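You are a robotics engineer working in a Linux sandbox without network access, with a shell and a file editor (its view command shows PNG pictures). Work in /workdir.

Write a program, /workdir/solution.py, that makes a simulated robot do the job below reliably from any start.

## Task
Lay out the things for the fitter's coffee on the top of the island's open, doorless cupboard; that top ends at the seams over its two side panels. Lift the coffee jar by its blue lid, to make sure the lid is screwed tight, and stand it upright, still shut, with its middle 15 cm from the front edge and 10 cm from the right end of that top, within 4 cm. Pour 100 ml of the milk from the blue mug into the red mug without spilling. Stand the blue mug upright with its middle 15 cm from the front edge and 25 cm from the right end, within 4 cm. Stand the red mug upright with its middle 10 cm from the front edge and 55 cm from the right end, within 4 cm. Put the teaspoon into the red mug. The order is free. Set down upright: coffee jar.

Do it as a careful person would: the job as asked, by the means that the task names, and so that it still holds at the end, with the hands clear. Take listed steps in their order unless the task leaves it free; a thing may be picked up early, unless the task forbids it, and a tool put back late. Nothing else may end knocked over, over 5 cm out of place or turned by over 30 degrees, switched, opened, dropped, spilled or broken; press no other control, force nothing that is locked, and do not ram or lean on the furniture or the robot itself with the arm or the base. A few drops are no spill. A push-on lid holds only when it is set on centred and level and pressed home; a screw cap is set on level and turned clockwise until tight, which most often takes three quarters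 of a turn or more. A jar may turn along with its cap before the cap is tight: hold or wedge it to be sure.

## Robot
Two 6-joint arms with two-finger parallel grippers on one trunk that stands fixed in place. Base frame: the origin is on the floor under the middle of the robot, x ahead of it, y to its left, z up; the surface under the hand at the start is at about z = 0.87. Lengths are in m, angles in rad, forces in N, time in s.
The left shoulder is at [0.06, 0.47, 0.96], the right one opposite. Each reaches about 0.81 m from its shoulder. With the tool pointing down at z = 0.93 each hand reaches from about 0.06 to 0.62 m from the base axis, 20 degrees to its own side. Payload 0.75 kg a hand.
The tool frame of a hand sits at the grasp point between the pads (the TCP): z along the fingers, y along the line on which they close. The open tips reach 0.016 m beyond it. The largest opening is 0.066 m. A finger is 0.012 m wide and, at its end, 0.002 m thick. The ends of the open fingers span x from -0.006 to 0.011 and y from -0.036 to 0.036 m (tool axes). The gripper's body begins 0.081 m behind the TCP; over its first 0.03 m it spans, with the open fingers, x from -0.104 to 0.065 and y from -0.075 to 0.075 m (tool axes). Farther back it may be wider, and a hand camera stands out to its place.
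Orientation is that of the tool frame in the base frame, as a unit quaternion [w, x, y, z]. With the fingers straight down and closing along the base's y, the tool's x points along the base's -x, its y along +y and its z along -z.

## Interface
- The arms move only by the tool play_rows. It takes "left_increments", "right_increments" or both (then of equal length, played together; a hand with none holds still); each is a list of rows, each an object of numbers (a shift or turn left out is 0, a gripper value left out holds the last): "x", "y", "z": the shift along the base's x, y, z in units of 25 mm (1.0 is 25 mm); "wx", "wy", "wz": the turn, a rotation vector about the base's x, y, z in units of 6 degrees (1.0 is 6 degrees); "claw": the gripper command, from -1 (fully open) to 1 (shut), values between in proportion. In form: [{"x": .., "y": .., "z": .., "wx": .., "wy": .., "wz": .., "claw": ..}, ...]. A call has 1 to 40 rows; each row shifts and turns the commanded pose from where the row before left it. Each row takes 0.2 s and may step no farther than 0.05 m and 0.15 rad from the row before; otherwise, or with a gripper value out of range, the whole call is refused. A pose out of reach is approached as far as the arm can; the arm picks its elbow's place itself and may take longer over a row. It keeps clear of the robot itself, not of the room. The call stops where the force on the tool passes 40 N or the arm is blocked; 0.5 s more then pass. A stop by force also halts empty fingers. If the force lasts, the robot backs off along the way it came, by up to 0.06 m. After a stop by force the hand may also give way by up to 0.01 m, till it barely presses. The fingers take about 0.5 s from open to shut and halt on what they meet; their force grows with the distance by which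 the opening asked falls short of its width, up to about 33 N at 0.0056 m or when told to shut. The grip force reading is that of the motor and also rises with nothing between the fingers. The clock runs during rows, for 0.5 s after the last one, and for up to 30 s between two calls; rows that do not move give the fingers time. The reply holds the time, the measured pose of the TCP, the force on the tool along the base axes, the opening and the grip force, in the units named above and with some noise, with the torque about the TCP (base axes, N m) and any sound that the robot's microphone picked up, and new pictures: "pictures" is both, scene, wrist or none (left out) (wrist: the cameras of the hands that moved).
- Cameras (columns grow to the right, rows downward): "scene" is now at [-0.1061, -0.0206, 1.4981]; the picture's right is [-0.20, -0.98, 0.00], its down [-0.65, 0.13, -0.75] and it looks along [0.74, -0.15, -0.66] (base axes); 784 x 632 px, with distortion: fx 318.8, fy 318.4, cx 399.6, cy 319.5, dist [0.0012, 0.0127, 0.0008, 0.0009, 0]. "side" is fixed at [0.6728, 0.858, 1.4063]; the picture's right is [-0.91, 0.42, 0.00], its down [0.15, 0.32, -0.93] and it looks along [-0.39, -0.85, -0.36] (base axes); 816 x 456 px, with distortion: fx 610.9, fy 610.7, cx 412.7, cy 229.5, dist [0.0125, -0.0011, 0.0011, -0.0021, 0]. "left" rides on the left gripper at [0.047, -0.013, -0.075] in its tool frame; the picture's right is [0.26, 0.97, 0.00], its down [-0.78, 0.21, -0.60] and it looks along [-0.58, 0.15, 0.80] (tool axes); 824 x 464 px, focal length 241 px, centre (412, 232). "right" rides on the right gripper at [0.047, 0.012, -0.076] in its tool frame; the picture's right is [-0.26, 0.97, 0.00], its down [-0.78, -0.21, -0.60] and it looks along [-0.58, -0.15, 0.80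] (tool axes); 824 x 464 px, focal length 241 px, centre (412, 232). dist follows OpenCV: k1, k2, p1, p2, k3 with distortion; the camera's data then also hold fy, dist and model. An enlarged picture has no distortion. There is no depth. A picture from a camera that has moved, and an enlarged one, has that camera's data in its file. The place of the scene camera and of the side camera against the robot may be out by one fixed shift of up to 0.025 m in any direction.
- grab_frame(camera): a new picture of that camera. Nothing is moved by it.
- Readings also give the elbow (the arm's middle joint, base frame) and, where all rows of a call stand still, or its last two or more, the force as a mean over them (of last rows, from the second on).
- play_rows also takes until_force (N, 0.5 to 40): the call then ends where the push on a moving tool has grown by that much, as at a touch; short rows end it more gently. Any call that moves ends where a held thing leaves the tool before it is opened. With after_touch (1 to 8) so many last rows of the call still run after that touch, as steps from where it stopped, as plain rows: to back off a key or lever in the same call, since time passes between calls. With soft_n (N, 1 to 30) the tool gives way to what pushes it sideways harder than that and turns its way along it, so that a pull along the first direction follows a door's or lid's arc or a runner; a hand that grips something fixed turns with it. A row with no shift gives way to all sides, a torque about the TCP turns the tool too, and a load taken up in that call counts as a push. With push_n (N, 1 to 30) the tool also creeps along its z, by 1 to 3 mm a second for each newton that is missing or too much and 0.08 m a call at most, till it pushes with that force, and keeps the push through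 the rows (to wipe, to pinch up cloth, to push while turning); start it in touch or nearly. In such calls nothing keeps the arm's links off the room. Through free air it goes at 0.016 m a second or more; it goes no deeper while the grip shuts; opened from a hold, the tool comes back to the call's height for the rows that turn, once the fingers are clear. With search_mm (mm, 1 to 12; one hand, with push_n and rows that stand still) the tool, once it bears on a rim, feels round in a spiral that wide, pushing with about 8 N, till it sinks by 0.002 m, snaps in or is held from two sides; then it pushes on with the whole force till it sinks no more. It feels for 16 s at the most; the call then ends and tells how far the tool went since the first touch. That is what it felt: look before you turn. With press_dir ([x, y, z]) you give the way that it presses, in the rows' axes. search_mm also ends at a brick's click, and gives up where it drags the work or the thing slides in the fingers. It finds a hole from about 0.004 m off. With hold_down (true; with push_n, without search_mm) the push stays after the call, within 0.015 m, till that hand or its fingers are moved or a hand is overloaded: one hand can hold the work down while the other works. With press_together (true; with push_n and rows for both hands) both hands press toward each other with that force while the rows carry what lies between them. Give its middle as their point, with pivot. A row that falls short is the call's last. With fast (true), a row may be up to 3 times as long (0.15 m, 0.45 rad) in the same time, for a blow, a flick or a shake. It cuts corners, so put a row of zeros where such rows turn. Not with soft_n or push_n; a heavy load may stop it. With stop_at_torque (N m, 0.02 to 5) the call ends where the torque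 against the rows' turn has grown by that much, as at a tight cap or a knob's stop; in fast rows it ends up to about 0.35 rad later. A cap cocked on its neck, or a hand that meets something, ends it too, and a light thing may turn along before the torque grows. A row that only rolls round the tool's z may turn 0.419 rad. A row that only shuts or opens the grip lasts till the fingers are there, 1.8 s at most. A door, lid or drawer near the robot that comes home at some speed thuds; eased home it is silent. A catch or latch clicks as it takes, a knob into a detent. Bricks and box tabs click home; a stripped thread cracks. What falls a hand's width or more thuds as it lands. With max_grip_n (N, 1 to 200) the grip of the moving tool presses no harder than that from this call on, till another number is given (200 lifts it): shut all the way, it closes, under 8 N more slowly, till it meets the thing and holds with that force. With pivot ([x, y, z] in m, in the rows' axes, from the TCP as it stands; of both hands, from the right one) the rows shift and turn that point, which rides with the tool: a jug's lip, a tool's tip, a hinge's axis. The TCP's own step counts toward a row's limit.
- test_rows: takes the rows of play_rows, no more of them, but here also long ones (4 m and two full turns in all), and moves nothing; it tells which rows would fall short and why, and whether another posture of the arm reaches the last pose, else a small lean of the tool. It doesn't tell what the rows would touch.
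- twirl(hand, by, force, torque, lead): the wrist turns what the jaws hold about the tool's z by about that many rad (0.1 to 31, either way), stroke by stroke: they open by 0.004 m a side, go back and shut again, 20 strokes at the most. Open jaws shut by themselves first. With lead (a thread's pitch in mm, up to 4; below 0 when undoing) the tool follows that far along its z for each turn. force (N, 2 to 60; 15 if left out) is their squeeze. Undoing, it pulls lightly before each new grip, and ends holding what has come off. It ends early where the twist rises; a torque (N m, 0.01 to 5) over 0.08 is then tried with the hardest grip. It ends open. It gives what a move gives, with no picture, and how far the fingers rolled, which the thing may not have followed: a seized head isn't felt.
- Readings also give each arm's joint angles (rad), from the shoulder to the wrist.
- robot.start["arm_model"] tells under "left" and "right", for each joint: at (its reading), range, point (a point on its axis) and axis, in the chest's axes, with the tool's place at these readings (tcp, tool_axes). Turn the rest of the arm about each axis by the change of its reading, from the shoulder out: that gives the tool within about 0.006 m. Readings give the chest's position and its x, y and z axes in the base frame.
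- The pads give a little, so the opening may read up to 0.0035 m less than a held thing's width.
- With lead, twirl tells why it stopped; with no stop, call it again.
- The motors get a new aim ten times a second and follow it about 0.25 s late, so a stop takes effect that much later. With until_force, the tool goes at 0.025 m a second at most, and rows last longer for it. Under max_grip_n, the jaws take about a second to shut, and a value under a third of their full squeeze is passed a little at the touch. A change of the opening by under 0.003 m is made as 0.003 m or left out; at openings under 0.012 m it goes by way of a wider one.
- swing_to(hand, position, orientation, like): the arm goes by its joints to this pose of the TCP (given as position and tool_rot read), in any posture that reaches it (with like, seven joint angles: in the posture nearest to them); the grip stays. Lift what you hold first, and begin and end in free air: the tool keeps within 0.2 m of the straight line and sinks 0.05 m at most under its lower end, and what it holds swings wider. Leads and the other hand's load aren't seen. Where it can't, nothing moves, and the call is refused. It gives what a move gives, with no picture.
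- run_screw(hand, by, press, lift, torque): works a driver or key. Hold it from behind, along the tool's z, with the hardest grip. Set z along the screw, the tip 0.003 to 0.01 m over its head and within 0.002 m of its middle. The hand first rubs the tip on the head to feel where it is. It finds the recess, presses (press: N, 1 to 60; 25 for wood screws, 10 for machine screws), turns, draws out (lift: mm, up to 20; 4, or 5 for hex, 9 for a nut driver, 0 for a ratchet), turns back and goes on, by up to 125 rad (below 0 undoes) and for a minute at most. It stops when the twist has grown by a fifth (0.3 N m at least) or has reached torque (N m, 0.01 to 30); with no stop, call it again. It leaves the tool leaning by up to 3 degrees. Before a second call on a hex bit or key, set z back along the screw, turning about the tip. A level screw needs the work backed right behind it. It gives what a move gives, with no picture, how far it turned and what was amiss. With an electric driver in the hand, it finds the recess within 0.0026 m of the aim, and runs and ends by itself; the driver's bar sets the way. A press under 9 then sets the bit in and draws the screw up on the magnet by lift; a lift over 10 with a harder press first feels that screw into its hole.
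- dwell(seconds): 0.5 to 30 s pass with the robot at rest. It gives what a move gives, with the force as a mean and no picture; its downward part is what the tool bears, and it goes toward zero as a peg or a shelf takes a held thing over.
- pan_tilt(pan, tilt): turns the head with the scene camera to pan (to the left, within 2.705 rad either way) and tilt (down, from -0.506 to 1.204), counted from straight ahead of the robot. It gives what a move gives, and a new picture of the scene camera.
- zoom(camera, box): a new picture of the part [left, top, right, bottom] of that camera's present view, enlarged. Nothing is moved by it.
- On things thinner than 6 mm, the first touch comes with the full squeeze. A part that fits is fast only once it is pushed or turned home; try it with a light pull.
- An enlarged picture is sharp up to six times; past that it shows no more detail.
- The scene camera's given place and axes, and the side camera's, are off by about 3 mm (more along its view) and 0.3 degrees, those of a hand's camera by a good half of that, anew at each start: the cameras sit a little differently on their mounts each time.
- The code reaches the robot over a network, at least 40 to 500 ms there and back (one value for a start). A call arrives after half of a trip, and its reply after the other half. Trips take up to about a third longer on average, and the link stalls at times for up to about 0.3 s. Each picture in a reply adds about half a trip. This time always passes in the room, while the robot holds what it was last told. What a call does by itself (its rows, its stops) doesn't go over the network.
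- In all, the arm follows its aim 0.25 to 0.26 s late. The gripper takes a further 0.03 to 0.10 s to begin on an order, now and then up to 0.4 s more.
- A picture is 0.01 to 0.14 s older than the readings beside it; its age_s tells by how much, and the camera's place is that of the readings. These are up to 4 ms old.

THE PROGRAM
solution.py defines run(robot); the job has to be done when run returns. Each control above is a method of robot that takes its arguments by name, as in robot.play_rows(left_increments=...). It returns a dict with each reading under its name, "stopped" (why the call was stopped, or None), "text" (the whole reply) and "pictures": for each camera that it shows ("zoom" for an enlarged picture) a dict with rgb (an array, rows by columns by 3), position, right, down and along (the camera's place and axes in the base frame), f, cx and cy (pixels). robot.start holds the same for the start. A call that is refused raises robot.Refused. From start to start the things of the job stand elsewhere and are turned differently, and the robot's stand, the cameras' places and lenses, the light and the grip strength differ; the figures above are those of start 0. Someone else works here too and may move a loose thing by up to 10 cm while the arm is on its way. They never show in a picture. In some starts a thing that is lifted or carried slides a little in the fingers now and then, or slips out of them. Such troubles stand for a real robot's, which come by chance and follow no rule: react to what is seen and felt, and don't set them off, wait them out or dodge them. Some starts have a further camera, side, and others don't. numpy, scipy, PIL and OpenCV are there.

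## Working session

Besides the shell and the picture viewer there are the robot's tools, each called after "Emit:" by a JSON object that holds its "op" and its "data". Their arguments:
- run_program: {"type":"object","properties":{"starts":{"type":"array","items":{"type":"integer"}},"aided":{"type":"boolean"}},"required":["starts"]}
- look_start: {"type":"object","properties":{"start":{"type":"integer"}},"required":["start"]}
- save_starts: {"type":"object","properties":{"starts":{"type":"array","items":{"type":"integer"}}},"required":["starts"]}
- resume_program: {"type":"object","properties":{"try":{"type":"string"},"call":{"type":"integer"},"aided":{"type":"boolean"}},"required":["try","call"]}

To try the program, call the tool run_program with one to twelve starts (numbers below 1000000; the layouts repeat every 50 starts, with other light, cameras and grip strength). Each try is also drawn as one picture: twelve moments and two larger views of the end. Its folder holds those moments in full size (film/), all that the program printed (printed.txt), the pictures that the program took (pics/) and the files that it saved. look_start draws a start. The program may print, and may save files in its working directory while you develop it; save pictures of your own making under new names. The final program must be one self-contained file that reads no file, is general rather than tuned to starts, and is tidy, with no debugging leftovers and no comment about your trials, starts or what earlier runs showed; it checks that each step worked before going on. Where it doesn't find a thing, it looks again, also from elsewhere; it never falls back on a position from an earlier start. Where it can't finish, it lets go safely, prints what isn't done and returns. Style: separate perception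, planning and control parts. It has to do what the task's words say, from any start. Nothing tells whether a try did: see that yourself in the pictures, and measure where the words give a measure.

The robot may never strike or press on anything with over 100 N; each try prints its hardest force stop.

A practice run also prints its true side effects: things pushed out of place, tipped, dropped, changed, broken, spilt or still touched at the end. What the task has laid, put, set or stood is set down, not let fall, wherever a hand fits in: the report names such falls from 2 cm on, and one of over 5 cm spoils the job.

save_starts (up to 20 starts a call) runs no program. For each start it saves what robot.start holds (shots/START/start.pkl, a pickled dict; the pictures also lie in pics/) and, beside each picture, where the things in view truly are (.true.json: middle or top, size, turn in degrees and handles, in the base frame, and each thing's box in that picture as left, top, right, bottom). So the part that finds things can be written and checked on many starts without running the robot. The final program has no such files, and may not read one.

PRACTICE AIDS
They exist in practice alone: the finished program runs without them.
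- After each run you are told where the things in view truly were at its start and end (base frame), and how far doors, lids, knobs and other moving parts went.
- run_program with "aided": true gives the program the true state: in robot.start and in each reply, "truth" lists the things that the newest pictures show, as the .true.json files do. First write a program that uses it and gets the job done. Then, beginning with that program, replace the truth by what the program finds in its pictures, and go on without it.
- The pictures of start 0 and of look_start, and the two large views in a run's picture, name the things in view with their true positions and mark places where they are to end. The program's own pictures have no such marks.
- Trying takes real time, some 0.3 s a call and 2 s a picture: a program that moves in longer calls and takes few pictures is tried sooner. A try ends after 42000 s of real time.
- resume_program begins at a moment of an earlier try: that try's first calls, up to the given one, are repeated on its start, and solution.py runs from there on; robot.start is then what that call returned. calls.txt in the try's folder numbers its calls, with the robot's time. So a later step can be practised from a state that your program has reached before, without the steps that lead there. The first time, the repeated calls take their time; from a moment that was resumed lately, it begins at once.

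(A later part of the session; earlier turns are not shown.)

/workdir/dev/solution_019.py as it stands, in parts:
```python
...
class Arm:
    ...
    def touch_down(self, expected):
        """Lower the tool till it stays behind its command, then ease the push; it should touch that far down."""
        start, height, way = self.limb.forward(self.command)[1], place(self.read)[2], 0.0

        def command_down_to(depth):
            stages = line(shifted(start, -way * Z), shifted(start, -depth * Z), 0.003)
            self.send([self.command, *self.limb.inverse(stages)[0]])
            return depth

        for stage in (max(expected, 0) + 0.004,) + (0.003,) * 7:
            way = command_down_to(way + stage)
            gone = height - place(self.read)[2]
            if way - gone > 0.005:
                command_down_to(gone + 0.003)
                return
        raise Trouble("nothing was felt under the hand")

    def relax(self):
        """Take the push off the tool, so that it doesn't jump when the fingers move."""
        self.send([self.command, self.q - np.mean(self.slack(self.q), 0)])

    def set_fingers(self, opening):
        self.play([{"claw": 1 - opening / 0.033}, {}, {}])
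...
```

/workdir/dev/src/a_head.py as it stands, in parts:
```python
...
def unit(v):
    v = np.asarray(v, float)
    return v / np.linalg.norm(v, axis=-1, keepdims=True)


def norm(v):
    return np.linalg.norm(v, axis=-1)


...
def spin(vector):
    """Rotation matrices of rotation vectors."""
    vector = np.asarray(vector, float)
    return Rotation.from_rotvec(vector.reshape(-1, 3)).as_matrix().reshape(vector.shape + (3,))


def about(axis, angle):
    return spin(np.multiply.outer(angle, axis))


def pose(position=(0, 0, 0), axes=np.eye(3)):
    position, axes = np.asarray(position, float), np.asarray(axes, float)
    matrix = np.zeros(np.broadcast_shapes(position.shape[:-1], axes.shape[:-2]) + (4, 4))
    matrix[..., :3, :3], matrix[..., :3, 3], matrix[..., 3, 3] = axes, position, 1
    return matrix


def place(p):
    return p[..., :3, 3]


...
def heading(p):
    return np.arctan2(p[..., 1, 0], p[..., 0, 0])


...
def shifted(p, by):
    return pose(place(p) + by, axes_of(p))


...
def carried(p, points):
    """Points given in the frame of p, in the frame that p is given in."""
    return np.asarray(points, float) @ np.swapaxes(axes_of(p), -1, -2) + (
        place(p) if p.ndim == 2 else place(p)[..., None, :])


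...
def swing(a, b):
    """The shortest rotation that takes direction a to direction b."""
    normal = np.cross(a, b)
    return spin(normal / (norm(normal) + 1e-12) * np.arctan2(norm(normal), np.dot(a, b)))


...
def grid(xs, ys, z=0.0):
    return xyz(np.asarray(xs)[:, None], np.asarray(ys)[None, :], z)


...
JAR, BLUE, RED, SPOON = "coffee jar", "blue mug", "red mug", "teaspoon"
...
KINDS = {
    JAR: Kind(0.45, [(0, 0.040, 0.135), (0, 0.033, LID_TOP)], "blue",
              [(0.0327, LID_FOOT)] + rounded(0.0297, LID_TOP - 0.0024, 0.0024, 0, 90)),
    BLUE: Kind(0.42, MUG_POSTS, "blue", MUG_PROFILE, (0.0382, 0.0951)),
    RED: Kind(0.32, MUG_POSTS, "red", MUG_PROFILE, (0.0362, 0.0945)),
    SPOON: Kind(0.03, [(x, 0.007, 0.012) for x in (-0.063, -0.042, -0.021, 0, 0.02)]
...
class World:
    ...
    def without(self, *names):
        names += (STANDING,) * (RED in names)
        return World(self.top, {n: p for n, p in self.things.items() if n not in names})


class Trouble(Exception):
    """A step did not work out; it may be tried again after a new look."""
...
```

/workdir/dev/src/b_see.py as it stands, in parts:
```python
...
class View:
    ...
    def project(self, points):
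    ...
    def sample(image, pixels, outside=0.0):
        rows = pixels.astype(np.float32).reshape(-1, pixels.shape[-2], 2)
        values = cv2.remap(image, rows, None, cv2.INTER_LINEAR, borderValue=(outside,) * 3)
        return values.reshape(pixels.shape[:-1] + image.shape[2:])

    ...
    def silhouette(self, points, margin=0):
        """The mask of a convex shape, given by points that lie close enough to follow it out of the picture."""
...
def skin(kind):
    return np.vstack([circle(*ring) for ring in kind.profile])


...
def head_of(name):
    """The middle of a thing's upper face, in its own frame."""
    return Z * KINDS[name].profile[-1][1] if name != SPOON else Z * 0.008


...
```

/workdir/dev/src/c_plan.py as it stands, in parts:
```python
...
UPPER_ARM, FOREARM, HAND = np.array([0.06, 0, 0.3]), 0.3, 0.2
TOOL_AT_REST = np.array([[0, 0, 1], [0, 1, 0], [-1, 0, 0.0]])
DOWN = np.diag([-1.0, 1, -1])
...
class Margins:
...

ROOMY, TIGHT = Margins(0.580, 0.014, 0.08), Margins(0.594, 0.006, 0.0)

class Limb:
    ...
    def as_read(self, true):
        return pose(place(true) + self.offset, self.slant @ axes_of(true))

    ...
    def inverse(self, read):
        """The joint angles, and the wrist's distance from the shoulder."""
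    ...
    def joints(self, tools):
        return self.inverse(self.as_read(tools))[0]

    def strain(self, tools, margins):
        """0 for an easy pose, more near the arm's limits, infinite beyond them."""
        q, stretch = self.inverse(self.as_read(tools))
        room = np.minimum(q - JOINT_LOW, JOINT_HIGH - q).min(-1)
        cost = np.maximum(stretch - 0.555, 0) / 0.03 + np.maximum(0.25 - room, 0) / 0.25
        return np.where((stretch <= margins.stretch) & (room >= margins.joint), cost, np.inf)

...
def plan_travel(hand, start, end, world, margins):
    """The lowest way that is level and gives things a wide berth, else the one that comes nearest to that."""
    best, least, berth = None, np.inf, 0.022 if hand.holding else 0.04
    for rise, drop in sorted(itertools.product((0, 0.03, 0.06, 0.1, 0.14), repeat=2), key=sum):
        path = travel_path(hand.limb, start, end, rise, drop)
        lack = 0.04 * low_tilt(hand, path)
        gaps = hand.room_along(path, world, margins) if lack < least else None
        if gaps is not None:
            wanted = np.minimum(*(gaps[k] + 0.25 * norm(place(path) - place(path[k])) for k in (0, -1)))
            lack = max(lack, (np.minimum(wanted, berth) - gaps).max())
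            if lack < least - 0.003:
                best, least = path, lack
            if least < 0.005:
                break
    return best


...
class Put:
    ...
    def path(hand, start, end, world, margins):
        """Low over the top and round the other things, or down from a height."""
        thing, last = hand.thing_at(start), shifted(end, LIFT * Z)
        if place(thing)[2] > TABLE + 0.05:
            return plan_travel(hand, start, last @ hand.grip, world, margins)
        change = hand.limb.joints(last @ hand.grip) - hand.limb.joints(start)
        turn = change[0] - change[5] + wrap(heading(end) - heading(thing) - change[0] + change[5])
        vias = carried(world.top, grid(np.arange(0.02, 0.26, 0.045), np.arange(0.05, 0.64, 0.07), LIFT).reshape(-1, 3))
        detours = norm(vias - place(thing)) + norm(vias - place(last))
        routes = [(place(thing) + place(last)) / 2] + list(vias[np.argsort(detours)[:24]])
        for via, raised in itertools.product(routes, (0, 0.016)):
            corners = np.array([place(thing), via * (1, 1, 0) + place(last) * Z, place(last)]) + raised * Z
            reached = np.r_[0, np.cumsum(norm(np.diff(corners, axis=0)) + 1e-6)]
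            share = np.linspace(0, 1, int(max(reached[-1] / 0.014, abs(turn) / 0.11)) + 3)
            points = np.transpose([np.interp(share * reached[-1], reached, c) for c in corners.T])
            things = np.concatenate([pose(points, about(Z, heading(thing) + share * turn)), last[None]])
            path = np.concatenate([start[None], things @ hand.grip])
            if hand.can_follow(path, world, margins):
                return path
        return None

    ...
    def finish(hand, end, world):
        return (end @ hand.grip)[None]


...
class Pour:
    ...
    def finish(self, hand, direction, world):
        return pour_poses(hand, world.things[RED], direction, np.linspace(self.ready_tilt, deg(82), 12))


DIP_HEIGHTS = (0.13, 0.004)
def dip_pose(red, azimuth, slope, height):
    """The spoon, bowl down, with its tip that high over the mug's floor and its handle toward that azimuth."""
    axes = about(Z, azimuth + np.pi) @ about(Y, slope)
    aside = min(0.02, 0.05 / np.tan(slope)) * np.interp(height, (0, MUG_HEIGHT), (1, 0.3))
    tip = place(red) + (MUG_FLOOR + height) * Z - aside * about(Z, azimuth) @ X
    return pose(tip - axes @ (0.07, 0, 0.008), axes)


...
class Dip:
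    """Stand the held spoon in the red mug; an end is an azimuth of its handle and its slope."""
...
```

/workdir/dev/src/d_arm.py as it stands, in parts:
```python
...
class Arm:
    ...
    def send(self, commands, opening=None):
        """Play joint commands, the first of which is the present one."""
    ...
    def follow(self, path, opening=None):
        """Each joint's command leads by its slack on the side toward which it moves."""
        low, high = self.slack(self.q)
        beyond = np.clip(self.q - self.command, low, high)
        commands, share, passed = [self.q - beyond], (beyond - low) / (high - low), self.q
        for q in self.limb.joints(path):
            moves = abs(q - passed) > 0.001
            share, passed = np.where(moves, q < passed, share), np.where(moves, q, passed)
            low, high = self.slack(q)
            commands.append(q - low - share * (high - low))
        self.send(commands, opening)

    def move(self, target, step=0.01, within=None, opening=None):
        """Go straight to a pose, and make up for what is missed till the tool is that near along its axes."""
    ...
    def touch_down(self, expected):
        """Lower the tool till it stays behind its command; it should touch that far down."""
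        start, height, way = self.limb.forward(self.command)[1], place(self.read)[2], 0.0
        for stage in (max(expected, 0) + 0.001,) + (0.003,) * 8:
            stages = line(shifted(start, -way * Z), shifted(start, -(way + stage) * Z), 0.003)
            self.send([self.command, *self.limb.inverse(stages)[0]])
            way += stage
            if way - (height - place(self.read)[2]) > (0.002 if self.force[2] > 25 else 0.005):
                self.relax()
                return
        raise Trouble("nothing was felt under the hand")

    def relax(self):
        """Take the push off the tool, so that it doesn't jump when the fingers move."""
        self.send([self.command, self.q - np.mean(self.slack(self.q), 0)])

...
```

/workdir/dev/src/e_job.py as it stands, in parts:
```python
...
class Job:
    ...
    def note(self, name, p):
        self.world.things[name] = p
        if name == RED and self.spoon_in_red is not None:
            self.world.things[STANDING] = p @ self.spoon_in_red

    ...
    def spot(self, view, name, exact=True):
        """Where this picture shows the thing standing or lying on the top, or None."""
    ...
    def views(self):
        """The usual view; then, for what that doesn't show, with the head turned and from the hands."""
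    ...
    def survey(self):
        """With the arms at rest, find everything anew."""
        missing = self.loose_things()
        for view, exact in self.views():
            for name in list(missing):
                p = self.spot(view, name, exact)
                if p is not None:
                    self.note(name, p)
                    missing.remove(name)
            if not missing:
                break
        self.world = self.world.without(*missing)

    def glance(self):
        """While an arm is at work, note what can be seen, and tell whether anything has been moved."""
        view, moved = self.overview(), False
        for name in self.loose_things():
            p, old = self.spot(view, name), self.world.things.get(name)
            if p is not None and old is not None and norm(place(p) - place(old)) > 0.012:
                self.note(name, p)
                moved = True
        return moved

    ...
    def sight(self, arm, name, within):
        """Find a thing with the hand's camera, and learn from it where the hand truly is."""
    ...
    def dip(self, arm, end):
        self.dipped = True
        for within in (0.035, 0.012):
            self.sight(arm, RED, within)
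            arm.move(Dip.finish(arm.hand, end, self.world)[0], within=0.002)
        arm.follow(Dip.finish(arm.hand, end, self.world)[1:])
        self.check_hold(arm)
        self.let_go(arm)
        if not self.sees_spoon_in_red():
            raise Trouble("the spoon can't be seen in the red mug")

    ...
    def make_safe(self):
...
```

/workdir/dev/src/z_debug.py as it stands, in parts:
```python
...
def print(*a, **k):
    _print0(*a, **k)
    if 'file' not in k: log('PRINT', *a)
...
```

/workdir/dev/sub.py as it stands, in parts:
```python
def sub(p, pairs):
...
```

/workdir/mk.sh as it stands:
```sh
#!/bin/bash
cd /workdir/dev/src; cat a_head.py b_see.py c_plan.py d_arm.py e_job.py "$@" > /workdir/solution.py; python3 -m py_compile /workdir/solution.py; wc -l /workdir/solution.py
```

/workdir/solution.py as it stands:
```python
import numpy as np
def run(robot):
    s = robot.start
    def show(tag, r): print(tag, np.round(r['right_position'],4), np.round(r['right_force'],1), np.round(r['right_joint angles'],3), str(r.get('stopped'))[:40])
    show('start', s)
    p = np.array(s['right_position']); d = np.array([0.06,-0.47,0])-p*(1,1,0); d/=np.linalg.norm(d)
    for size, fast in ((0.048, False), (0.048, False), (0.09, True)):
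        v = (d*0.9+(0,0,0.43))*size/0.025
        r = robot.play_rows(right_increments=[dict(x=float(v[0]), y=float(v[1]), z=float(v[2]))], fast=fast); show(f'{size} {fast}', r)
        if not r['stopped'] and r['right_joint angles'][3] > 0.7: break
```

```bash
cd /workdir; cat dev/src/b_see.py; cat dev/sub.py; cat dev/lk.py
```

```text
# ======================================================================================
# Perception
# ======================================================================================

# Corners of the open finger on the side of +y, in the tool frame: four at each of four sections.
FINGER = np.array([[x, 0.0331 + y, z] for z, xs, ys in (
    (0.016, (-0.0017, 0.0082), (0.0, 0.0021)),
    (-0.020, (-0.0146, 0.0150), (0.0035, 0.0190)),
    (-0.045, (-0.024, 0.023), (0.008, 0.040)),
    (-0.065, (-0.030, 0.018), (0.012, 0.050))) for x in xs for y in ys])


class View:
    """A picture with its camera."""

    def __init__(self, picture):
        self.rgb = np.asarray(picture["rgb"], np.float32)
        self.size = np.array(self.rgb.shape[1::-1])
        u, _, vt = np.linalg.svd(np.c_[picture["right"], picture["down"], picture["along"]])
        self.camera = pose(picture["position"], u @ vt)
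        self.focal = np.array([picture["f"], picture.get("fy", picture["f"])])
        self.centre = np.array([picture["cx"], picture["cy"]]) - 0.5
        self.distortion = picture.get("dist")
        self.hidden = np.zeros(self.rgb.shape[:2], np.float32)
        self.tints = {}

    def project(self, points):
        local = (points - place(self.camera)) @ axes_of(self.camera)
        flat = local[..., :2] / np.maximum(local[..., 2:], np.maximum(norm(local[..., None, :2]) / 7, 1e-3))
        if self.distortion is not None:
            k1, k2, p1, p2, k3 = self.distortion
            x, y = flat[..., 0], flat[..., 1]
            r = np.minimum(x * x + y * y, 4)
            gain = 1 + k1 * r + k2 * r ** 2 + k3 * r ** 3
            flat = np.stack([x * gain + 2 * p1 * x * y + p2 * (r + 2 * x * x),
                             y * gain + p1 * (r + 2 * y * y) + 2 * p2 * x * y], -1)
        return flat * self.focal + self.centre

    def scale(self, point):
        """Pixels to the metre at that point."""
        return self.focal[0] / max(0.02, (point - place(self.camera)) @ self.camera[:3, 2])

    def box(self, points):
        """The part of the picture that holds these points, as zoom takes it."""
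        pixels = self.project(np.reshape(points, (-1, 3)))
        low = np.clip(pixels.min(0), 0, self.size - 40)
        return [int(v) for v in np.r_[low, np.clip(pixels.max(0), low + 40, self.size)]]

    @staticmethod
    def sample(image, pixels, outside=0.0):
        rows = pixels.astype(np.float32).reshape(-1, pixels.shape[-2], 2)
        values = cv2.remap(image, rows, None, cv2.INTER_LINEAR, borderValue=(outside,) * 3)
        return values.reshape(pixels.shape[:-1] + image.shape[2:])

    def shows(self, pixels):
        inside = np.all((pixels > 3) & (pixels < self.size - 4), -1)
        return inside & (self.sample(self.hidden, pixels) < 0.5)

    def silhouette(self, points, margin=0):
        """The mask of a convex shape, given by points that lie close enough to follow it out of the picture."""
        mask = np.zeros(self.hidden.shape, np.float32)
        points = np.reshape(points, (-1, 3))
        points = points[unit(points - place(self.camera)) @ self.camera[:3, 2] > 0.15]
        if len(points):
            hull = cv2.convexHull(np.round(self.project(points)).astype(np.int32))
            cv2.fillConvexPoly(mask, hull, 1)
            cv2.polylines(mask, [hull], True, 1, max(1, 2 * int(np.ceil(margin))))
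        return mask

    def hide(self, points, margin=0):
        self.hidden = np.maximum(self.hidden, self.silhouette(points, margin))

    def tint(self, colour):
        if colour not in self.tints:
            r, g, b = np.moveaxis(cv2.GaussianBlur(self.rgb, (0, 0), 0.8), 2, 0)
            self.tints[colour] = (b - r if colour == "blue" else r - 2 * g + 0.6 * b) / (r + g + b + 40)
        return self.tints[colour]

    def painted(self, colour):
        """1 where the picture has that colour, 0 where not."""
        return np.clip((self.tint(colour) - (0.06 if colour == "blue" else 0.10)) / 0.08, 0, 1)


def find_mount(view, mount):
    """Where a hand's camera truly sits in the tool frame, from the outline of the open fingers."""
    grey, position = view.rgb.mean(2), place(mount).copy()

    def pixels_from(camera, points):
        view.camera = pose(camera, axes_of(mount))
        return view.project(points)

    for reach in (14, 10, 6, 4, 3, 3):
        points, normals = [], []
        for corners in (FINGER[:8], FINGER[:8] * [1, -1, 1]):
            pixels = pixels_from(position, corners)
            hull = cv2.convexHull(pixels.astype(np.float32), returnPoints=False)[:, 0]
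            for i, j in np.sort(np.c_[hull, np.roll(hull, -1)]):
                side = pixels[j] - pixels[i]
                if i < 4 and norm(side) > 9:
                    normal = unit([side[1], -side[0]])
                    shares = np.linspace(0.2, 0.8, 10) if j < 4 else np.linspace(0.06, 0.5, 10)
                    points += list(corners[i] + shares[:, None] * (corners[j] - corners[i]))
                    normals += [normal * np.sign(normal @ (pixels[i] - pixels.mean(0)))] * 10
        points, normals = np.array(points), np.array(normals)
        pixels, steps = pixels_from(position, points), np.arange(-reach - 2, reach + 2.1, 0.5)
        profile = view.sample(grey, pixels[:, None] + steps[:, None] * normals[:, None])
        rise = ndimage.gaussian_filter1d(profile, 1.5, axis=1, order=1) * (abs(steps) <= reach)
        offsets = peak_centre(rise, steps, steps[np.argmax(rise / (profile + 10), 1)], 2.1)
        slopes = np.stack([((pixels_from(position + 1e-5 * e, points) - pixels) * normals).sum(1) / 1e-5
                           for e in np.eye(3)], 1)
        position = position + robust_step(slopes, offsets, np.clip(rise.max(1) / 8, 0, 1), 0.15 * reach,
                                          place(mount) - position, np.full(3, 0.003))
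    return pose(position, axes_of(mount))


def peak_centre(strength, steps, near, width):
    strength = strength * (abs(steps - near[:, None]) <= width)
    strength = np.maximum(strength - 0.5 * strength.max(1, keepdims=True), 0)
    return (strength * steps).sum(1) / (strength.sum(1) + 1e-9)


def robust_step(slopes, offsets, weights, tolerance, prior, prior_sd):
    """Least squares that disregards offsets much farther off than the tolerance."""
    step = np.zeros(slopes.shape[1])
    for k in range(8):
        w = weights / (1 + ((offsets - slopes @ step) / (tolerance * (1 + 3 * 0.5 ** k))) ** 2) ** 2
        step = np.linalg.solve(slopes.T @ (w[:, None] * slopes) + np.diag(prior_sd ** -2.0),
                               slopes.T @ (w * offsets) + prior * prior_sd ** -2.0)
    return step


# ---- The top -------------------------------------------------------------------------

def find_top(view):
    """The top's pose from its front edge and the brown edges of its side panels, or None."""
    step = 0.002
    xs, ys = np.arange(0.10, 0.56, step), np.arange(-0.62, 0.46, step)
    width, panel = round(TOP_WIDTH / step), round(PANEL / step)

    def front_edge(yaw):
        """The board's face is a band a little darker than the top, with the dark opening below it."""
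        frame = pose(TABLE * Z, about(Z, yaw))
        flat = view.sample(view.rgb, view.project(carried(frame, grid(xs, ys))))
        rise = ndimage.gaussian_filter1d(np.log(flat.sum(2) + 30), 0.8, axis=0, order=1)
        rise = ndimage.uniform_filter1d(np.clip(rise, -0.3, 0.3), width, axis=1)
        edge = (rise[:-5] + 0.7 * rise[5:])[:-70].max(1)
        return edge.max(), np.argmax(edge) + 5, frame, flat

    plainness, front, frame, flat = max(map(front_edge, deg(np.arange(-6, 6.1, 0.5))), key=lambda e: e[0])
    band = flat[front + 4:front + 60]
    brown = np.median((band[..., 0] - band[..., 1]) / (band.sum(2) + 30), 0)
    strip = ndimage.uniform_filter1d(brown, panel)
    half, rights = panel // 2 + 1, np.arange(2 * panel, len(ys) - width - 2 * panel)
    right = (np.minimum(strip[rights - half], strip[rights + half])
             - np.maximum(strip[rights - half - panel], strip[rights + half + panel]))
    left = strip[rights + width - half] - strip[rights + width - half - panel]
    score = np.minimum(right, 0.025) + 0.5 * np.clip(left, 0, 0.015)
    if plainness < 0.06 or score.max() < 0.01:
        return None
    return frame @ pose((xs[front], ys[rights[np.argmax(score)]], 0))


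# ---- Mugs and lid --------------------------------------------------------------------

def skin(kind):
    return np.vstack([circle(*ring) for ring in kind.profile])


def around(name, p, margin):
    """Points that span a thing and some room round it."""
    return np.vstack([carried(p, circle(radius + margin, h)[::12] + x * X)
                      for x, radius, height in KINDS[name].posts for h in (-0.3 * margin, height + 0.3 * margin)])


def head_of(name):
    """The middle of a thing's upper face, in its own frame."""
    return Z * KINDS[name].profile[-1][1] if name != SPOON else Z * 0.008


def search_round(view, kind, feet):
    """The few feet, of those given, at which an upright thing of this kind best explains the colours."""
    (_, low), (_, high) = kind.profile[0], kind.profile[-1]
    radius = max(r for r, _ in kind.profile)
    toward = place(view.camera) - feet
    facing = np.arctan2(toward[:, 1], toward[:, 0])[:, None]
    side = np.arccos(np.clip(radius / norm(toward[:, :2]), 0, 0.95))[:, None]
    paint = view.painted(kind.colour)

    def share(*rings):
        pixels = view.project(feet[:, None] + np.concatenate([circle(*r) for r in rings], 1))
        shown = view.shows(pixels)
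        return (view.sample(paint, pixels) * shown).sum(1) / (shown.sum(1) + 3)

    wall, whole = facing + side * np.linspace(-0.8, 0.8, 7), facing + deg(np.arange(0, 360, 30))
    heights = low + (high - low) * np.array([0.15, 0.4, 0.65, 0.85])
    inside = [(radius - 0.002, h, wall) for h in heights]
    outside = [(radius + 0.008, h, facing + side * np.array([-1, 1])) for h in heights]
    outside += [(radius + 0.004, low - 0.005, wall), (radius + 0.008, high, np.pi + wall)]
    (outside if kind.lip else inside).append((radius - 0.011, high, whole))
    return best_few(feet, share(*inside) - share(*outside), 0.2, 0.03)


def search_near(view, kind, guess, within):
    """The few feet near a guess at which the thing's outline best meets the edges of its colour."""
    points, normals = outline(view, kind, guess)
    scale = view.scale(carried(guess, kind.profile[-1][1] * Z))
    slope = np.gradient(cv2.GaussianBlur(view.tint(kind.colour), (0, 0), 1.0))[::-1]
    slack = cv2.getStructuringElement(cv2.MORPH_ELLIPSE, (2 * int(0.0018 * scale) + 1,) * 2)
    steps = np.arange(-within, within + 0.001, 0.003)
    shifts = np.vstack([grid(steps, steps, z).reshape(-1, 3) for z in np.arange(-0.015, 0.016, 0.005)])
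    angles, score = np.round(np.arctan2(normals[:, 1], normals[:, 0]) / deg(20)) * deg(20), 0
    for angle in np.unique(angles):
        fall = -slope[0] * np.cos(angle) - slope[1] * np.sin(angle)
        aslant = abs(slope[1] * np.cos(angle) - slope[0] * np.sin(angle))
        edge = np.clip((fall - 2 * aslant - 0.003) / 0.006, 0, 1) * (1 - view.hidden)
        pixels = view.project(points[angles == angle] + shifts[:, None])
        score += view.sample(cv2.dilate(edge.astype(np.float32), slack), pixels).sum(1)
    return best_few(place(guess) + shifts, score / len(points), 0.1, 0.012)


def best_few(feet, score, least, apart):
    found = []
    while len(found) < 4 and score.max() > least:
        found.append(feet[np.argmax(score)])
        score[norm(feet - found[-1]) < apart] = 0
    return found


def best_fit(view, kind, feet, tilt_sd, height_sd):
    """The best fitting pose of a thing that stands near one of these feet, and how well it fits."""
    best = (None, 0.0)
    for foot in feet:
        best = max(best, fit_round(view, kind, pose(foot), tilt_sd, height_sd), key=lambda fit: fit[1])
        if best[1] > 0.6:
            break
    return best


def spaced(view, loop, count):
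    """Points evenly spread in the picture along a closed loop, with their outward normals there."""
    loop = np.vstack([loop, loop[:1]])
    pixels = view.project(loop)
    sides = np.diff(pixels, axis=0)
    lengths = norm(sides) + 1e-9
    reached = np.r_[0, np.cumsum(lengths)]
    wanted = (np.arange(count) + 0.5) / count * reached[-1]
    i = np.clip(np.searchsorted(reached, wanted) - 1, 0, len(lengths) - 1)
    points = loop[i] + ((wanted - reached[i]) / lengths[i])[:, None] * (loop[i + 1] - loop[i])
    normals = np.c_[sides[i, 1], -sides[i, 0]] / lengths[i, None]
    return points, normals * np.sign(np.sum(normals * (view.project(points) - pixels.mean(0))))


def outline(view, kind, p):
    """Points where the thing's colour ends, with normals that point out of the colour."""
    surface = carried(p, skin(kind))
    hull = cv2.convexHull(view.project(surface).astype(np.float32), returnPoints=False)[:, 0]
    points, normals = spaced(view, surface[hull], 160)
    if kind.lip and (place(view.camera) - place(p)) @ p[:3, 2] > kind.lip[1] + 0.02:
        lip, outward = spaced(view, carried(p, circle(*kind.lip)), 80)
        points, normals = np.vstack([points, lip]), np.vstack([normals, -outward])
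    return points, normals


def colour_edges(view, colour, pixels, normals, reach):
    """How far along each normal the colour ends, and how plainly."""
    steps = np.arange(-reach - 2, reach + 2.1, 0.5)
    rays = pixels[:, None] + steps[:, None] * normals[:, None]
    beside = 1.5 * np.c_[-normals[:, 1], normals[:, 0]][:, None]
    tint, rgb = (sum(view.sample(image, rays + k * beside) for k in (-1, 0, 1)) / 3
                 for image in (view.tint(colour), view.rgb))
    fall = -2 * ndimage.gaussian_filter1d(tint, 2, axis=1, order=1)
    best = np.argmax(fall * np.exp(-0.5 * (steps / (0.8 * reach)) ** 2) * (abs(steps) <= reach), 1)
    strength = fall[np.arange(len(best)), best]
    change = norm(ndimage.gaussian_filter1d(rgb, 1.5, axis=1, order=1))
    return peak_centre(change, steps, steps[best], 1.6), (strength > 0.008) * np.clip(strength / 0.025, 0, 1)


def fit_round(view, kind, guess, tilt_sd=0.1, height_sd=0.03):
    """The pose that lays the outline on the picture's edges, and the share of it that fits."""
    p, middle = guess, Z * (kind.profile[0][1] + kind.profile[-1][1]) / 2
    for reach in (0.015, 0.012, 0.008, 0.006, 0.005, 0.003, 0.002, 0.002, 0.0012, 0.0012):
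        centre = carried(p, middle)
        points, normals = outline(view, kind, p)
        pixels, scale = view.project(points), view.scale(centre)
        offsets, weights = colour_edges(view, kind.colour, pixels, normals, np.clip(reach * scale, 2.5, 90))
        shown = view.shows(pixels)
        motions = list(np.eye(3)) + [np.cross(p[:3, k], points - centre) for k in (0, 1)]
        slopes = np.stack([((view.project(points + 1e-5 * m) - pixels) * normals).sum(1) / 1e-5
                           for m in motions], 1)
        prior = np.r_[carried(guess, middle) - centre, np.cross(p[:3, 2], guess[:3, 2]) @ p[:3, :2]]
        tolerance = max(0.2 * reach * scale, 0.3)
        step = robust_step(slopes, offsets, weights * shown / (4 * tolerance) ** 2, tolerance, prior,
                           np.array([0.03, 0.03, height_sd, tilt_sd, tilt_sd]))
        p = shifted(turned(p, spin(p[:3, :2] @ step[3:]), centre), step[:3])
    fits = shown & (weights > 0.2) & (abs(offsets - slopes @ step) < max(0.0006 * scale, 0.7))
    return p, fits.sum() / max(shown.sum(), 0.7 * len(shown))


def handle_votes(view, name, p):
    """For every 5 degrees of heading, how well a handle pointing that way suits the picture."""
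    kind = KINDS[name]
    frames = p @ pose(axes=about(Z, deg(np.arange(0, 360, 5.0)) - heading(p)))
    loop = np.vstack([HANDLE, HANDLE + 0.004 * unit(HANDLE - (0.045, 0, 0.055))])
    pixels = view.project(carried(frames, loop))
    body = view.silhouette(carried(p, skin(kind)), 0.001 * view.scale(place(p)))
    clear = view.sample(body, pixels) < 0.5
    votes = clear * (1.5 * view.sample(view.painted(kind.colour), pixels) - 0.5)
    # Against its own mug a handle shows only by its shading.
    light = cv2.GaussianBlur(np.log(view.rgb.sum(2) + 30), (0, 0), 1.0)
    on, left, right = (view.sample(light, view.project(carried(frames, loop + y * Y)))
                       for y in (0, 0.010, -0.010))
    in_front = ~clear & (frames[:, :3, 0] @ (place(view.camera) - place(p)) > 0)[:, None]
    votes += in_front * (0.6 * np.clip((on - np.maximum(left, right)) / 0.15, 0, 1) - 0.15)
    return (votes * view.shows(pixels)).sum(1)


def with_handle(p, votes):
    best = deg(5.0 * np.argmax(ndimage.gaussian_filter1d(votes, 1, mode="wrap")))
    return p @ pose(axes=about(Z, best - heading(p)))


def seen_through_mouth(view, p, points):
    """The pixels of points in or over a mug, and whether the picture shows them."""
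    eye, pixels = carried(np.linalg.inv(p), place(view.camera)), view.project(carried(p, points))
    at_mouth = points + (eye - points) * (MUG_HEIGHT - points[..., 2:]) / (eye[2] - points[..., 2:])
    clear = (norm(at_mouth[..., :2]) < bore(MUG_HEIGHT) - 0.0012) | (points[..., 2] > MUG_HEIGHT)
    return pixels, clear & view.shows(pixels)


def far_wall(view, p):
    """The inside of a mug's far wall, unrolled: the rows' heights, the light, and what is in view."""
    eye = carried(np.linalg.inv(p), place(view.camera))
    heights = np.arange(0.08, 0.003, -0.00025)[:, None]
    wall = circle(bore(heights), heights, np.arctan2(-eye[1], -eye[0]) + deg(np.arange(-70, 71.0)))
    pixels, shown = seen_through_mouth(view, p, wall)
    light = np.log(view.sample(view.rgb, pixels).mean(2) + 5)
    return heights[:, 0], ndimage.gaussian_filter1d(light, 2, axis=0), shown


def milk_level_from_afar(view, p):
    """The height at which the dark wall turns into the lighter milk, and how plain that is."""
    heights, light, shown = far_wall(view, p)
    shown = ndimage.minimum_filter1d(shown, 9, axis=0)
    rise = (np.clip(np.gradient(light, axis=0) / 0.02, -1, 1) * shown).sum(1) / (shown.sum(1) + 20)
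    plainness = rise - 0.5 * ndimage.median_filter(rise, 41, mode="nearest")
    return heights[np.argmax(plainness)], plainness.max()


def milk_level_from_above(view, p):
    """The height of the milk by the dark band just over it, and how plain that is."""
    (heights, light, shown), k = far_wall(view, p), 24
    shown = shown[:-2 * k] & shown[2 * k:]
    darker = np.clip(np.minimum(light[:-2 * k], light[2 * k:]) - light[k:-k], -0.2, 0.3) / 0.15
    plainness = (darker * shown).sum(1) / (shown.sum(1) + 20)
    return heights[k + np.argmax(plainness)] - 0.0015, plainness.max()


# ---- The spoon -----------------------------------------------------------------------

def spoon_part(first, last):
    """Points on a stretch of the spoon and just beside it, with weights that sum to 1 and to -1."""
    xs = np.arange(first, last, 0.002)
    half, height = (np.interp(xs, SPOON_LINES[:, 0], SPOON_LINES[:, k]) for k in (1, 2))
    end = SPOON_LINES[-1, 0] * np.sign(first)
    on = np.vstack([xyz(xs, k * np.maximum(half - 0.001, 0), height) for k in (-1, -0.5, 0, 0.5, 1)])
    beside = np.vstack([xyz(xs, k * (half + gap), height) for k in (-1, 1) for gap in (0.003, 0.006)]
                       + [xyz(k * end, np.linspace(-0.003, 0.003, 8), 0.005) for k in (1.04, 1.08)])
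    return np.vstack([on, beside]), np.r_[np.full(len(on), 1 / len(on)), np.full(len(beside), -1 / len(beside))]


SPOON_PARTS = (spoon_part(-0.068, 0.023), spoon_part(0.026, 0.069))


def together(matches):
    """A match that is good only if every part matches."""
    return np.prod(np.maximum(matches, 0), 0) ** (1 / len(matches))


def metal(view, scale, valid):
    """1 where the picture has the sharp lights and darks of polished steel, 0 on plain wood."""
    light, shrink = np.log(view.rgb.sum(2) + 30), min(1.0, 500 / scale)
    small, share = (cv2.resize(image, None, fx=shrink, fy=shrink, interpolation=cv2.INTER_AREA)
                    for image in (light, valid))
    share = (share > 0.99) + 1e-4
    nearby = np.divide(*(ndimage.gaussian_filter(image, 0.02 * scale * shrink) for image in (small * share, share)))
    wood = ndimage.median_filter(np.where(share > 1, small, nearby), max(5, int(0.05 * scale * shrink)))
    contrast = abs(cv2.GaussianBlur(light, (0, 0), 0.6) - cv2.resize(wood, tuple(view.size)))
    size = 2 * int(0.0015 * scale + 0.5) + 1
    contrast = cv2.morphologyEx(np.clip((contrast - 0.1) / 0.3, 0, 1), cv2.MORPH_CLOSE, np.ones((size, size)))
    return (contrast * valid + 0.15 * (1 - valid)).astype(np.float32)


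def find_spoon(view, world, near=None, within=0.03):
    """The spoon lying on the top, anywhere or near a pose, and how well it fits."""
    board = grid(np.linspace(0.003, TOP_DEPTH - 0.01, 30), np.linspace(-0.1, TOP_WIDTH - 0.004, 70))
    valid = view.silhouette(carried(world.top, board)) * (1 - view.hidden)
    for name, p in world.without(SPOON).things.items():
        for x, radius, height in KINDS[name].posts:
            post = np.vstack([circle(radius + 0.002, h) for h in np.linspace(0, height, 6)]) + x * X
            valid *= 1 - view.silhouette(carried(p, post))
    image = metal(view, view.scale(place(near) if near is not None else carried(world.top, (0.1, 0.3, 0))), valid)

    step, reach, parts = 0.002, 42, SPOON_PARTS
    if near is None:
        frame, yaws = world.top, deg(np.arange(0, 360, 4.0))
        xs, ys = np.arange(-0.02, TOP_DEPTH - 0.035, step), np.arange(-0.05, TOP_WIDTH + 0.05, step)
    else:
        frame, yaws = near, deg(np.arange(-20, 21, 4.0))
        xs = ys = np.arange(-within, within, step)
        parts = [part for part in parts if view.sample(valid, view.project(carried(near, part[0]))).mean() > 0.6] or parts
    flat = view.sample(image, view.project(carried(frame, grid(
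        xs[0] + step * np.arange(-reach, len(xs) + reach), ys[0] + step * np.arange(-reach, len(ys) + reach), 0.008))))

    def part_match(yaw, points, weights):
        cells = np.round((points @ about(Z, yaw).T)[:, :2] / step).astype(int) + reach
        template = np.zeros((2 * reach + 1,) * 2, np.float32)
        np.add.at(template, tuple(cells.T), weights)
        return cv2.matchTemplate(flat, template, cv2.TM_CCORR)

    best = (-1.0, None)
    for yaw in yaws:
        match = together([part_match(yaw, *part) for part in parts])
        i, j = np.unravel_index(np.argmax(match), match.shape)
        if match[i, j] > best[0]:
            best = (match[i, j], frame @ pose((xs[i], ys[j], 0), about(Z, yaw)))
    return refine_spoon(view, image, parts, best[1])


def refine_spoon(view, image, parts, start):
    image = cv2.GaussianBlur(image, (0, 0), max(0.5, 0.0008 * view.scale(place(start))))

    def posed(v):
        return start @ pose((v[0], v[1], 0), about(Z, v[2] / 0.07))

    def misfit(v):
        return -together([view.sample(image, view.project(carried(posed(v), points))) @ weights
                          for points, weights in parts])

    result = optimize.minimize(misfit, np.zeros(3), method="Nelder-Mead", options=dict(
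        initial_simplex=np.vstack([np.zeros(3), 0.002 * np.eye(3)]), xatol=1e-4, fatol=1e-4))
    return posed(result.x), -result.fun


def standing_spoon_votes(view, p):
    """For every 5 degrees of heading, how plainly a straight handle leans that way on the red mug's rim."""
    outward = circle(1, 0, deg(np.arange(0, 360, 2.5)) - heading(p))[:, None]
    slopes = deg([58, 62, 66, 71])[:, None]
    up = (np.cos(slopes) * outward + np.sin(slopes) * Z)[:, :, None]
    points = (0.032 * outward[:, None] + MUG_HEIGHT * Z + np.linspace(-0.046, 0.034, 40)[:, None] * up).reshape(-1, 40, 3)
    pixels, shown = seen_through_mouth(view, p, points)
    scale = view.scale(carried(p, MUG_HEIGHT * Z))
    shown &= spatial.cKDTree(view.project(outline(view, KINDS[RED], p)[0])).query(pixels)[0] > 0.006 * scale
    across = unit(pixels[:, -1] - pixels[:, 0])[:, ::-1] * (scale, -scale)
    strips = pixels[:, :, None] + np.arange(-0.006, 0.0061, 0.0006)[:, None] * across[:, None, None]
    light = view.sample(cv2.GaussianBlur(np.log(view.rgb.sum(2) + 30), (0, 0), 1.0), strips)
    # In each of eight stretches the handle has two edges that run along it, one of either sign.
    rise = np.median(np.diff(light, axis=2).reshape(len(points), 8, 5, -1), 2)
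    edges = np.clip(np.minimum(rise.max(2), -rise.min(2)) / 0.05 - 0.5, 0, 1)
    shown = shown.reshape(-1, 8, 5).all(2)
    return ((edges * shown).sum(1) / np.maximum(shown.sum(1), 5)).reshape(72, -1).max(1)


def sub(p, pairs):
    p='/workdir/dev/src/'+p; s=open(p).read()
    for a,b in pairs:
        if isinstance(a,tuple):
            i=s.index(a[0]); j=s.index(a[1],i); s=s[:i]+b+s[j:]
        else:
            assert s.count(a)==1,(p,a,s.count(a)); s=s.replace(a,b)
    open(p,'w').write(s)
import sys,pickle,glob,time
for f in 'a_head b_see c_plan d_arm e_job'.split(): exec(open(f'/workdir/dev/src/{f}.py').read())
sys.path.insert(0,'/workdir/dev'); import vz
np.set_printoptions(precision=1,suppress=True,linewidth=200)
def looks(run,*tags):
    out=[]
    for d in pickle.load(open(f'/workdir/runs/{run}/looks.pkl','rb')):
        if d['tag'] in tags:
            c=d['camera']; v=View(dict(rgb=d['rgb'],position=place(c),right=c[:3,0],down=c[:3,1],along=c[:3,2],f=d['focal'][0],fy=d['focal'][1],cx=d['centre'][0]+.5,cy=d['centre'][1]+.5))
            v.hidden=(d['hidden'] if d['hidden'].ndim==2 else np.unpackbits(d['hidden'])[:v.hidden.size].reshape(v.hidden.shape)).astype(np.float32); d['view']=v; d['im']=np.ascontiguousarray(d['rgb']).copy(); out.append(d)
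    return out
def crop(d,pts,m=0):
    b=d['view'].box(pts); return d['im'][b[1]:b[3],b[0]:b[2]]
```

```bash
cd /workdir; cp -r dev/src dev/src_bak_0830; python3 - <<'EOF'
exec(open('/workdir/dev/sub.py').read())
sub('c_plan.py',[
("Margins(0.594, 0.006, 0.0)","Margins(0.589, 0.006, 0.0)"),
("TOOL_AT_REST = np.array","LONGEST_STRETCH = 0.592  # from shoulder to wrist; a straight arm jams\nTOOL_AT_REST = np.array"),
("""    def strain(self, tools, margins):""",
"""    def drawn_into_reach(self, tools):
        read = self.as_read(tools)
        wrist = place(read) - HAND * read[..., :3, 2] - self.shoulder
        return shifted(tools, unit(wrist) * np.minimum(LONGEST_STRETCH - norm(wrist), 0)[..., None])

    def strain(self, tools, margins):"""),
("0.022 if hand.holding else 0.04","0.022 if hand.holding and hand.name != SPOON else 0.04"),
("""        vias = carried(world.top, grid(np.arange(0.02, 0.26, 0.045)""",
"""        lean = Rotation.from_matrix(swing(Z, thing[:3, 2])).as_rotvec()
        vias = carried(world.top, grid(np.arange(0.02, 0.26, 0.045)"""),
("""            things = np.concatenate([pose(points, about(Z, heading(thing) + share * turn)), last[None]])
""","""            axes = spin(np.outer(1 - share, lean)) @ about(Z, heading(thing) + share * turn)
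            things = np.concatenate([pose(points, axes), last[None]])
"""),
("""    @staticmethod
    def path(hand, start, end, world, margins):
        return plan_travel(hand, start, dip_pose(world.things[RED], *end, DIP_HEIGHTS[0]) @ hand.grip, world, margins)
""","""    @staticmethod
    def looking_pose(hand, end, world):
        \"\"\"Over the mug and so far aside that the hand's camera sees it between the fingers.\"\"\"
        aside = 0.03 if hand.limb.side == "right" else -0.03
        return dip_pose(world.things[RED], *end, DIP_HEIGHTS[0]) @ hand.grip @ pose(aside * Y)

    def path(self, hand, start, end, world, margins):
        return plan_travel(hand, start, self.looking_pose(hand, end, world), world, margins)
"""),
])
sub('d_arm.py',[
("for q in self.limb.joints(path):","for q in self.limb.joints(self.limb.drawn_into_reach(path)):"),
(("            if way - (height - place(self.read)[2])","    def relax(self):"),
"""            gone = height - place(self.read)[2]
            if way - gone > (0.002 if self.force[2] > 25 else 0.005):
                break
        else:
            raise Trouble("nothing was felt under the hand")
        for push in (0.002, 0, -0.002, -0.004):
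            self.send([self.command, self.limb.inverse(shifted(start, -(gone + push) * Z))[0]])
            if self.force[2] < 15:
                break

"""),
("Lower the tool till it stays behind its command; it should touch that far down.","Lower the tool till it stays behind its command, and ease the push; it should touch that far down."),
])
sub('b_see.py',[
("def handle_votes(view, name, p):",
'''def lookalike_at(view, name, p, world):
    """Whether another thing of the same colour fills the part of the picture where this one would be."""
    pixel = view.project(carried(p, [head_of(name)]))
    return any(view.sample(view.silhouette(carried(q, skin(KINDS[other]))), pixel)[0] > 0.5
               for other, q in world.without(name).things.items()
               if KINDS[name].colour and KINDS[other].colour == KINDS[name].colour)


def handle_votes(view, name, p):'''),
])
sub('e_job.py',[
(("        for view, exact in self.views():","        self.world = self.world.without(*missing)"),
"""        try:
            for view, exact in self.views():
                for name in list(missing):
                    p = self.spot(view, name, exact)
                    if p is not None:
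                        self.note(name, p)
                        missing.remove(name)
                if not missing:
                    break
        except Halt as halt:
            print(f"While looking round: {halt}.")
            self.make_safe()
"""),
("""            if p is not None and old is not None and norm(place(p) - place(old)) > 0.012:
                self.note(name, p)
""","""            if p is None or old is None or lookalike_at(view, name, p, self.world):
                continue
            if 0.012 < norm(place(p) - place(old)) < 0.13:
                self.note(name, p)
"""),
("""        for within in (0.035, 0.012):
            self.sight(arm, RED, within)
            arm.move(Dip.finish(arm.hand, end, self.world)[0], within=0.002)
        arm.follow(Dip.finish(arm.hand, end, self.world)[1:])
""","""        self.sight(arm, RED, 0.035)
        arm.move(Dip.looking_pose(arm.hand, end, self.world), within=0.002)
        self.sight(arm, RED, 0.012)
        path = Dip.finish(arm.hand, end, self.world)
        arm.move(path[0], within=0.002)
        arm.follow(path[1:])
"""),
])
EOF
./mk.sh z_debug.py; cat dev/t_plan.py; (time python3 dev/t_plan.py 0 2 9 14) 2>&1 | tail -60
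```

```text
2063 /workdir/solution.py
import sys,pickle,json,time,glob
for f in ('a_head','b_see','c_plan'): exec(open(f'dev/src/{f}.py').read())
np.set_printoptions(precision=3,suppress=True,linewidth=200)
def mx(t):
    y=np.radians(t['yaw']); return np.array(t['centre'])-0.019*np.array([np.cos(y),np.sin(y),0])
def P(p,yaw): return pose((p[0],p[1],TABLE),about(Z,deg(yaw)))
def world_of(s):
    J=[]
    for f in glob.glob(f'shots/{s}/pics/*.true.json'):
        j=json.load(open(f)); J+=j if isinstance(j,list) else j['things']
    tr={t['name']:t for t in J}; mugs=sorted({tuple(t['centre']):t for t in J if t['name']=='mug'}.values(),key=lambda t:-mx(t)[1])
    top=np.array([t for t in J if 'cupboard' in t['name']][0]['top'])
    return World(pose(top-[0.142,0.326,0]),{JAR:P(tr[JAR]['centre'],0),BLUE:P(mx(mugs[0]),mugs[0]['yaw']),RED:P(mx(mugs[1]),mugs[1]['yaw']),SPOON:P(tr[SPOON]['centre'],tr[SPOON]['yaw'])})
def lean(h): return int(round(np.degrees(np.arccos(-h.grip[2,2]))))
def simulate(w,verbose=False):
    L,R=Limb('left'),Limb('right'); limbs=[L,R]; log=[]; tmax=0
    steps=[(JAR,lambda w:put_at_goal(JAR,w),R,()),(RED,lambda w:put_at_goal(RED,w),L,()),(BLUE,lambda w:Pour(deg(40)),L,(RED,)),(SPOON,lambda w:Dip(),L,(RED,)),(BLUE,lambda w:put_at_goal(BLUE,w),R,())]
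    done=set()
    for rnd in range(2):
      for k,(name,errand,taker,fixed) in enumerate(steps):
        for attempt in range(7):
            if k in done or (k in(0,1,4) and w.miss(name)<0.02): break
            t=time.time(); p=plan_step(limbs,name,errand,w,fixed); tmax=max(tmax,time.time()-t)
            if p is None: log.append(f'FAIL{k}'); break
            n=p.hand.name; tag=f"{p.hand.limb.side[0].upper()}{n[0] if n!=SPOON else 's'}{lean(p.hand) or ''}"
            if isinstance(p.errand,Put): w.things[n]=p.end; log.append(tag+('*' if n in GOALS and w.miss(n)<0.02 else ''))
            elif isinstance(p.errand,Dip): del w.things[SPOON]; done.add(k); log.append(tag+f'dip{np.degrees(p.end[1]):.0f}')
            else:
                done.add(k); t=time.time(); dip=SPOON in w.things and plan_take(limbs,SPOON,Dip(),w.without(BLUE)); start=p.carry[-1]
                q=plan_errand([(0,p.hand,start)],put_anywhere(BLUE,w,place(start),R,keep_clear=room_needed(dip,w) if dip else None),w,ROOMY); tmax=max(tmax,time.time()-t)
                log.append(tag+f'pour{np.degrees(p.end):.0f}'+('' if q else 'FAILput'))
                if q: w.things[BLUE]=q.end
    return ' '.join(log)+f' | {tmax:.1f}s'
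if __name__=='__main__':
    for s in map(int,sys.argv[1:]):
        w=world_of(s%20); rng=np.random.default_rng(s)
        if s>=20:
            for n in w.things:
                for k in range(200):
                    p=pose(place(w.things[n])+np.r_[rng.uniform(-0.07,0.07,2),0],about(Z,rng.uniform(0,7)))
                    if len(put_among(n,p[None],np.zeros(1),w).ends): w.things[n]=p; break
        pickle.dump(w.__dict__,open(f'/tmp/w{s}.pkl','wb')); print(s,place(w.top)[:2],simulate(w),flush=True)
0 [ 0.258 -0.451] Rc9* Rr28* Lbpour70 Rs15 Rsdip74 Lr Lb10 Rb* Lr* | 5.1s
2 [ 0.258 -0.401] Rc9* Lb Lr10* Lb10pour70 Rsdip74 Rb28* | 1.4s
9 [ 0.208 -0.451] Rc9* Lr20* Lbpour70 Ls15dip74 Rb28* | 0.3s
14 [ 0.258 -0.351] Rc20* Lb Lr* Lbpour70 Ls15dip74 Lb10 Rb* | 1.3s

real	0m14.081s
user	0m14.021s
sys	0m0.164s
```

```bash
cd /workdir; grep -n "drawn_into_reach\|looking_pose\|lookalike_at" dev/src/*.py; ./mk.sh z_debug.py
```

```text
dev/src/b_see.py:299:def lookalike_at(view, name, p, world):
dev/src/c_plan.py:77:    def drawn_into_reach(self, tools):
dev/src/c_plan.py:434:    def looking_pose(hand, end, world):
dev/src/c_plan.py:440:        return plan_travel(hand, start, self.looking_pose(hand, end, world), world, margins)
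dev/src/d_arm.py:79:        for q in self.limb.joints(self.limb.drawn_into_reach(path)):
dev/src/e_job.py:127:            if p is None or old is None or lookalike_at(view, name, p, self.world):
dev/src/e_job.py:367:        arm.move(Dip.looking_pose(arm.hand, end, self.world), within=0.002)
2063 /workdir/solution.py
```

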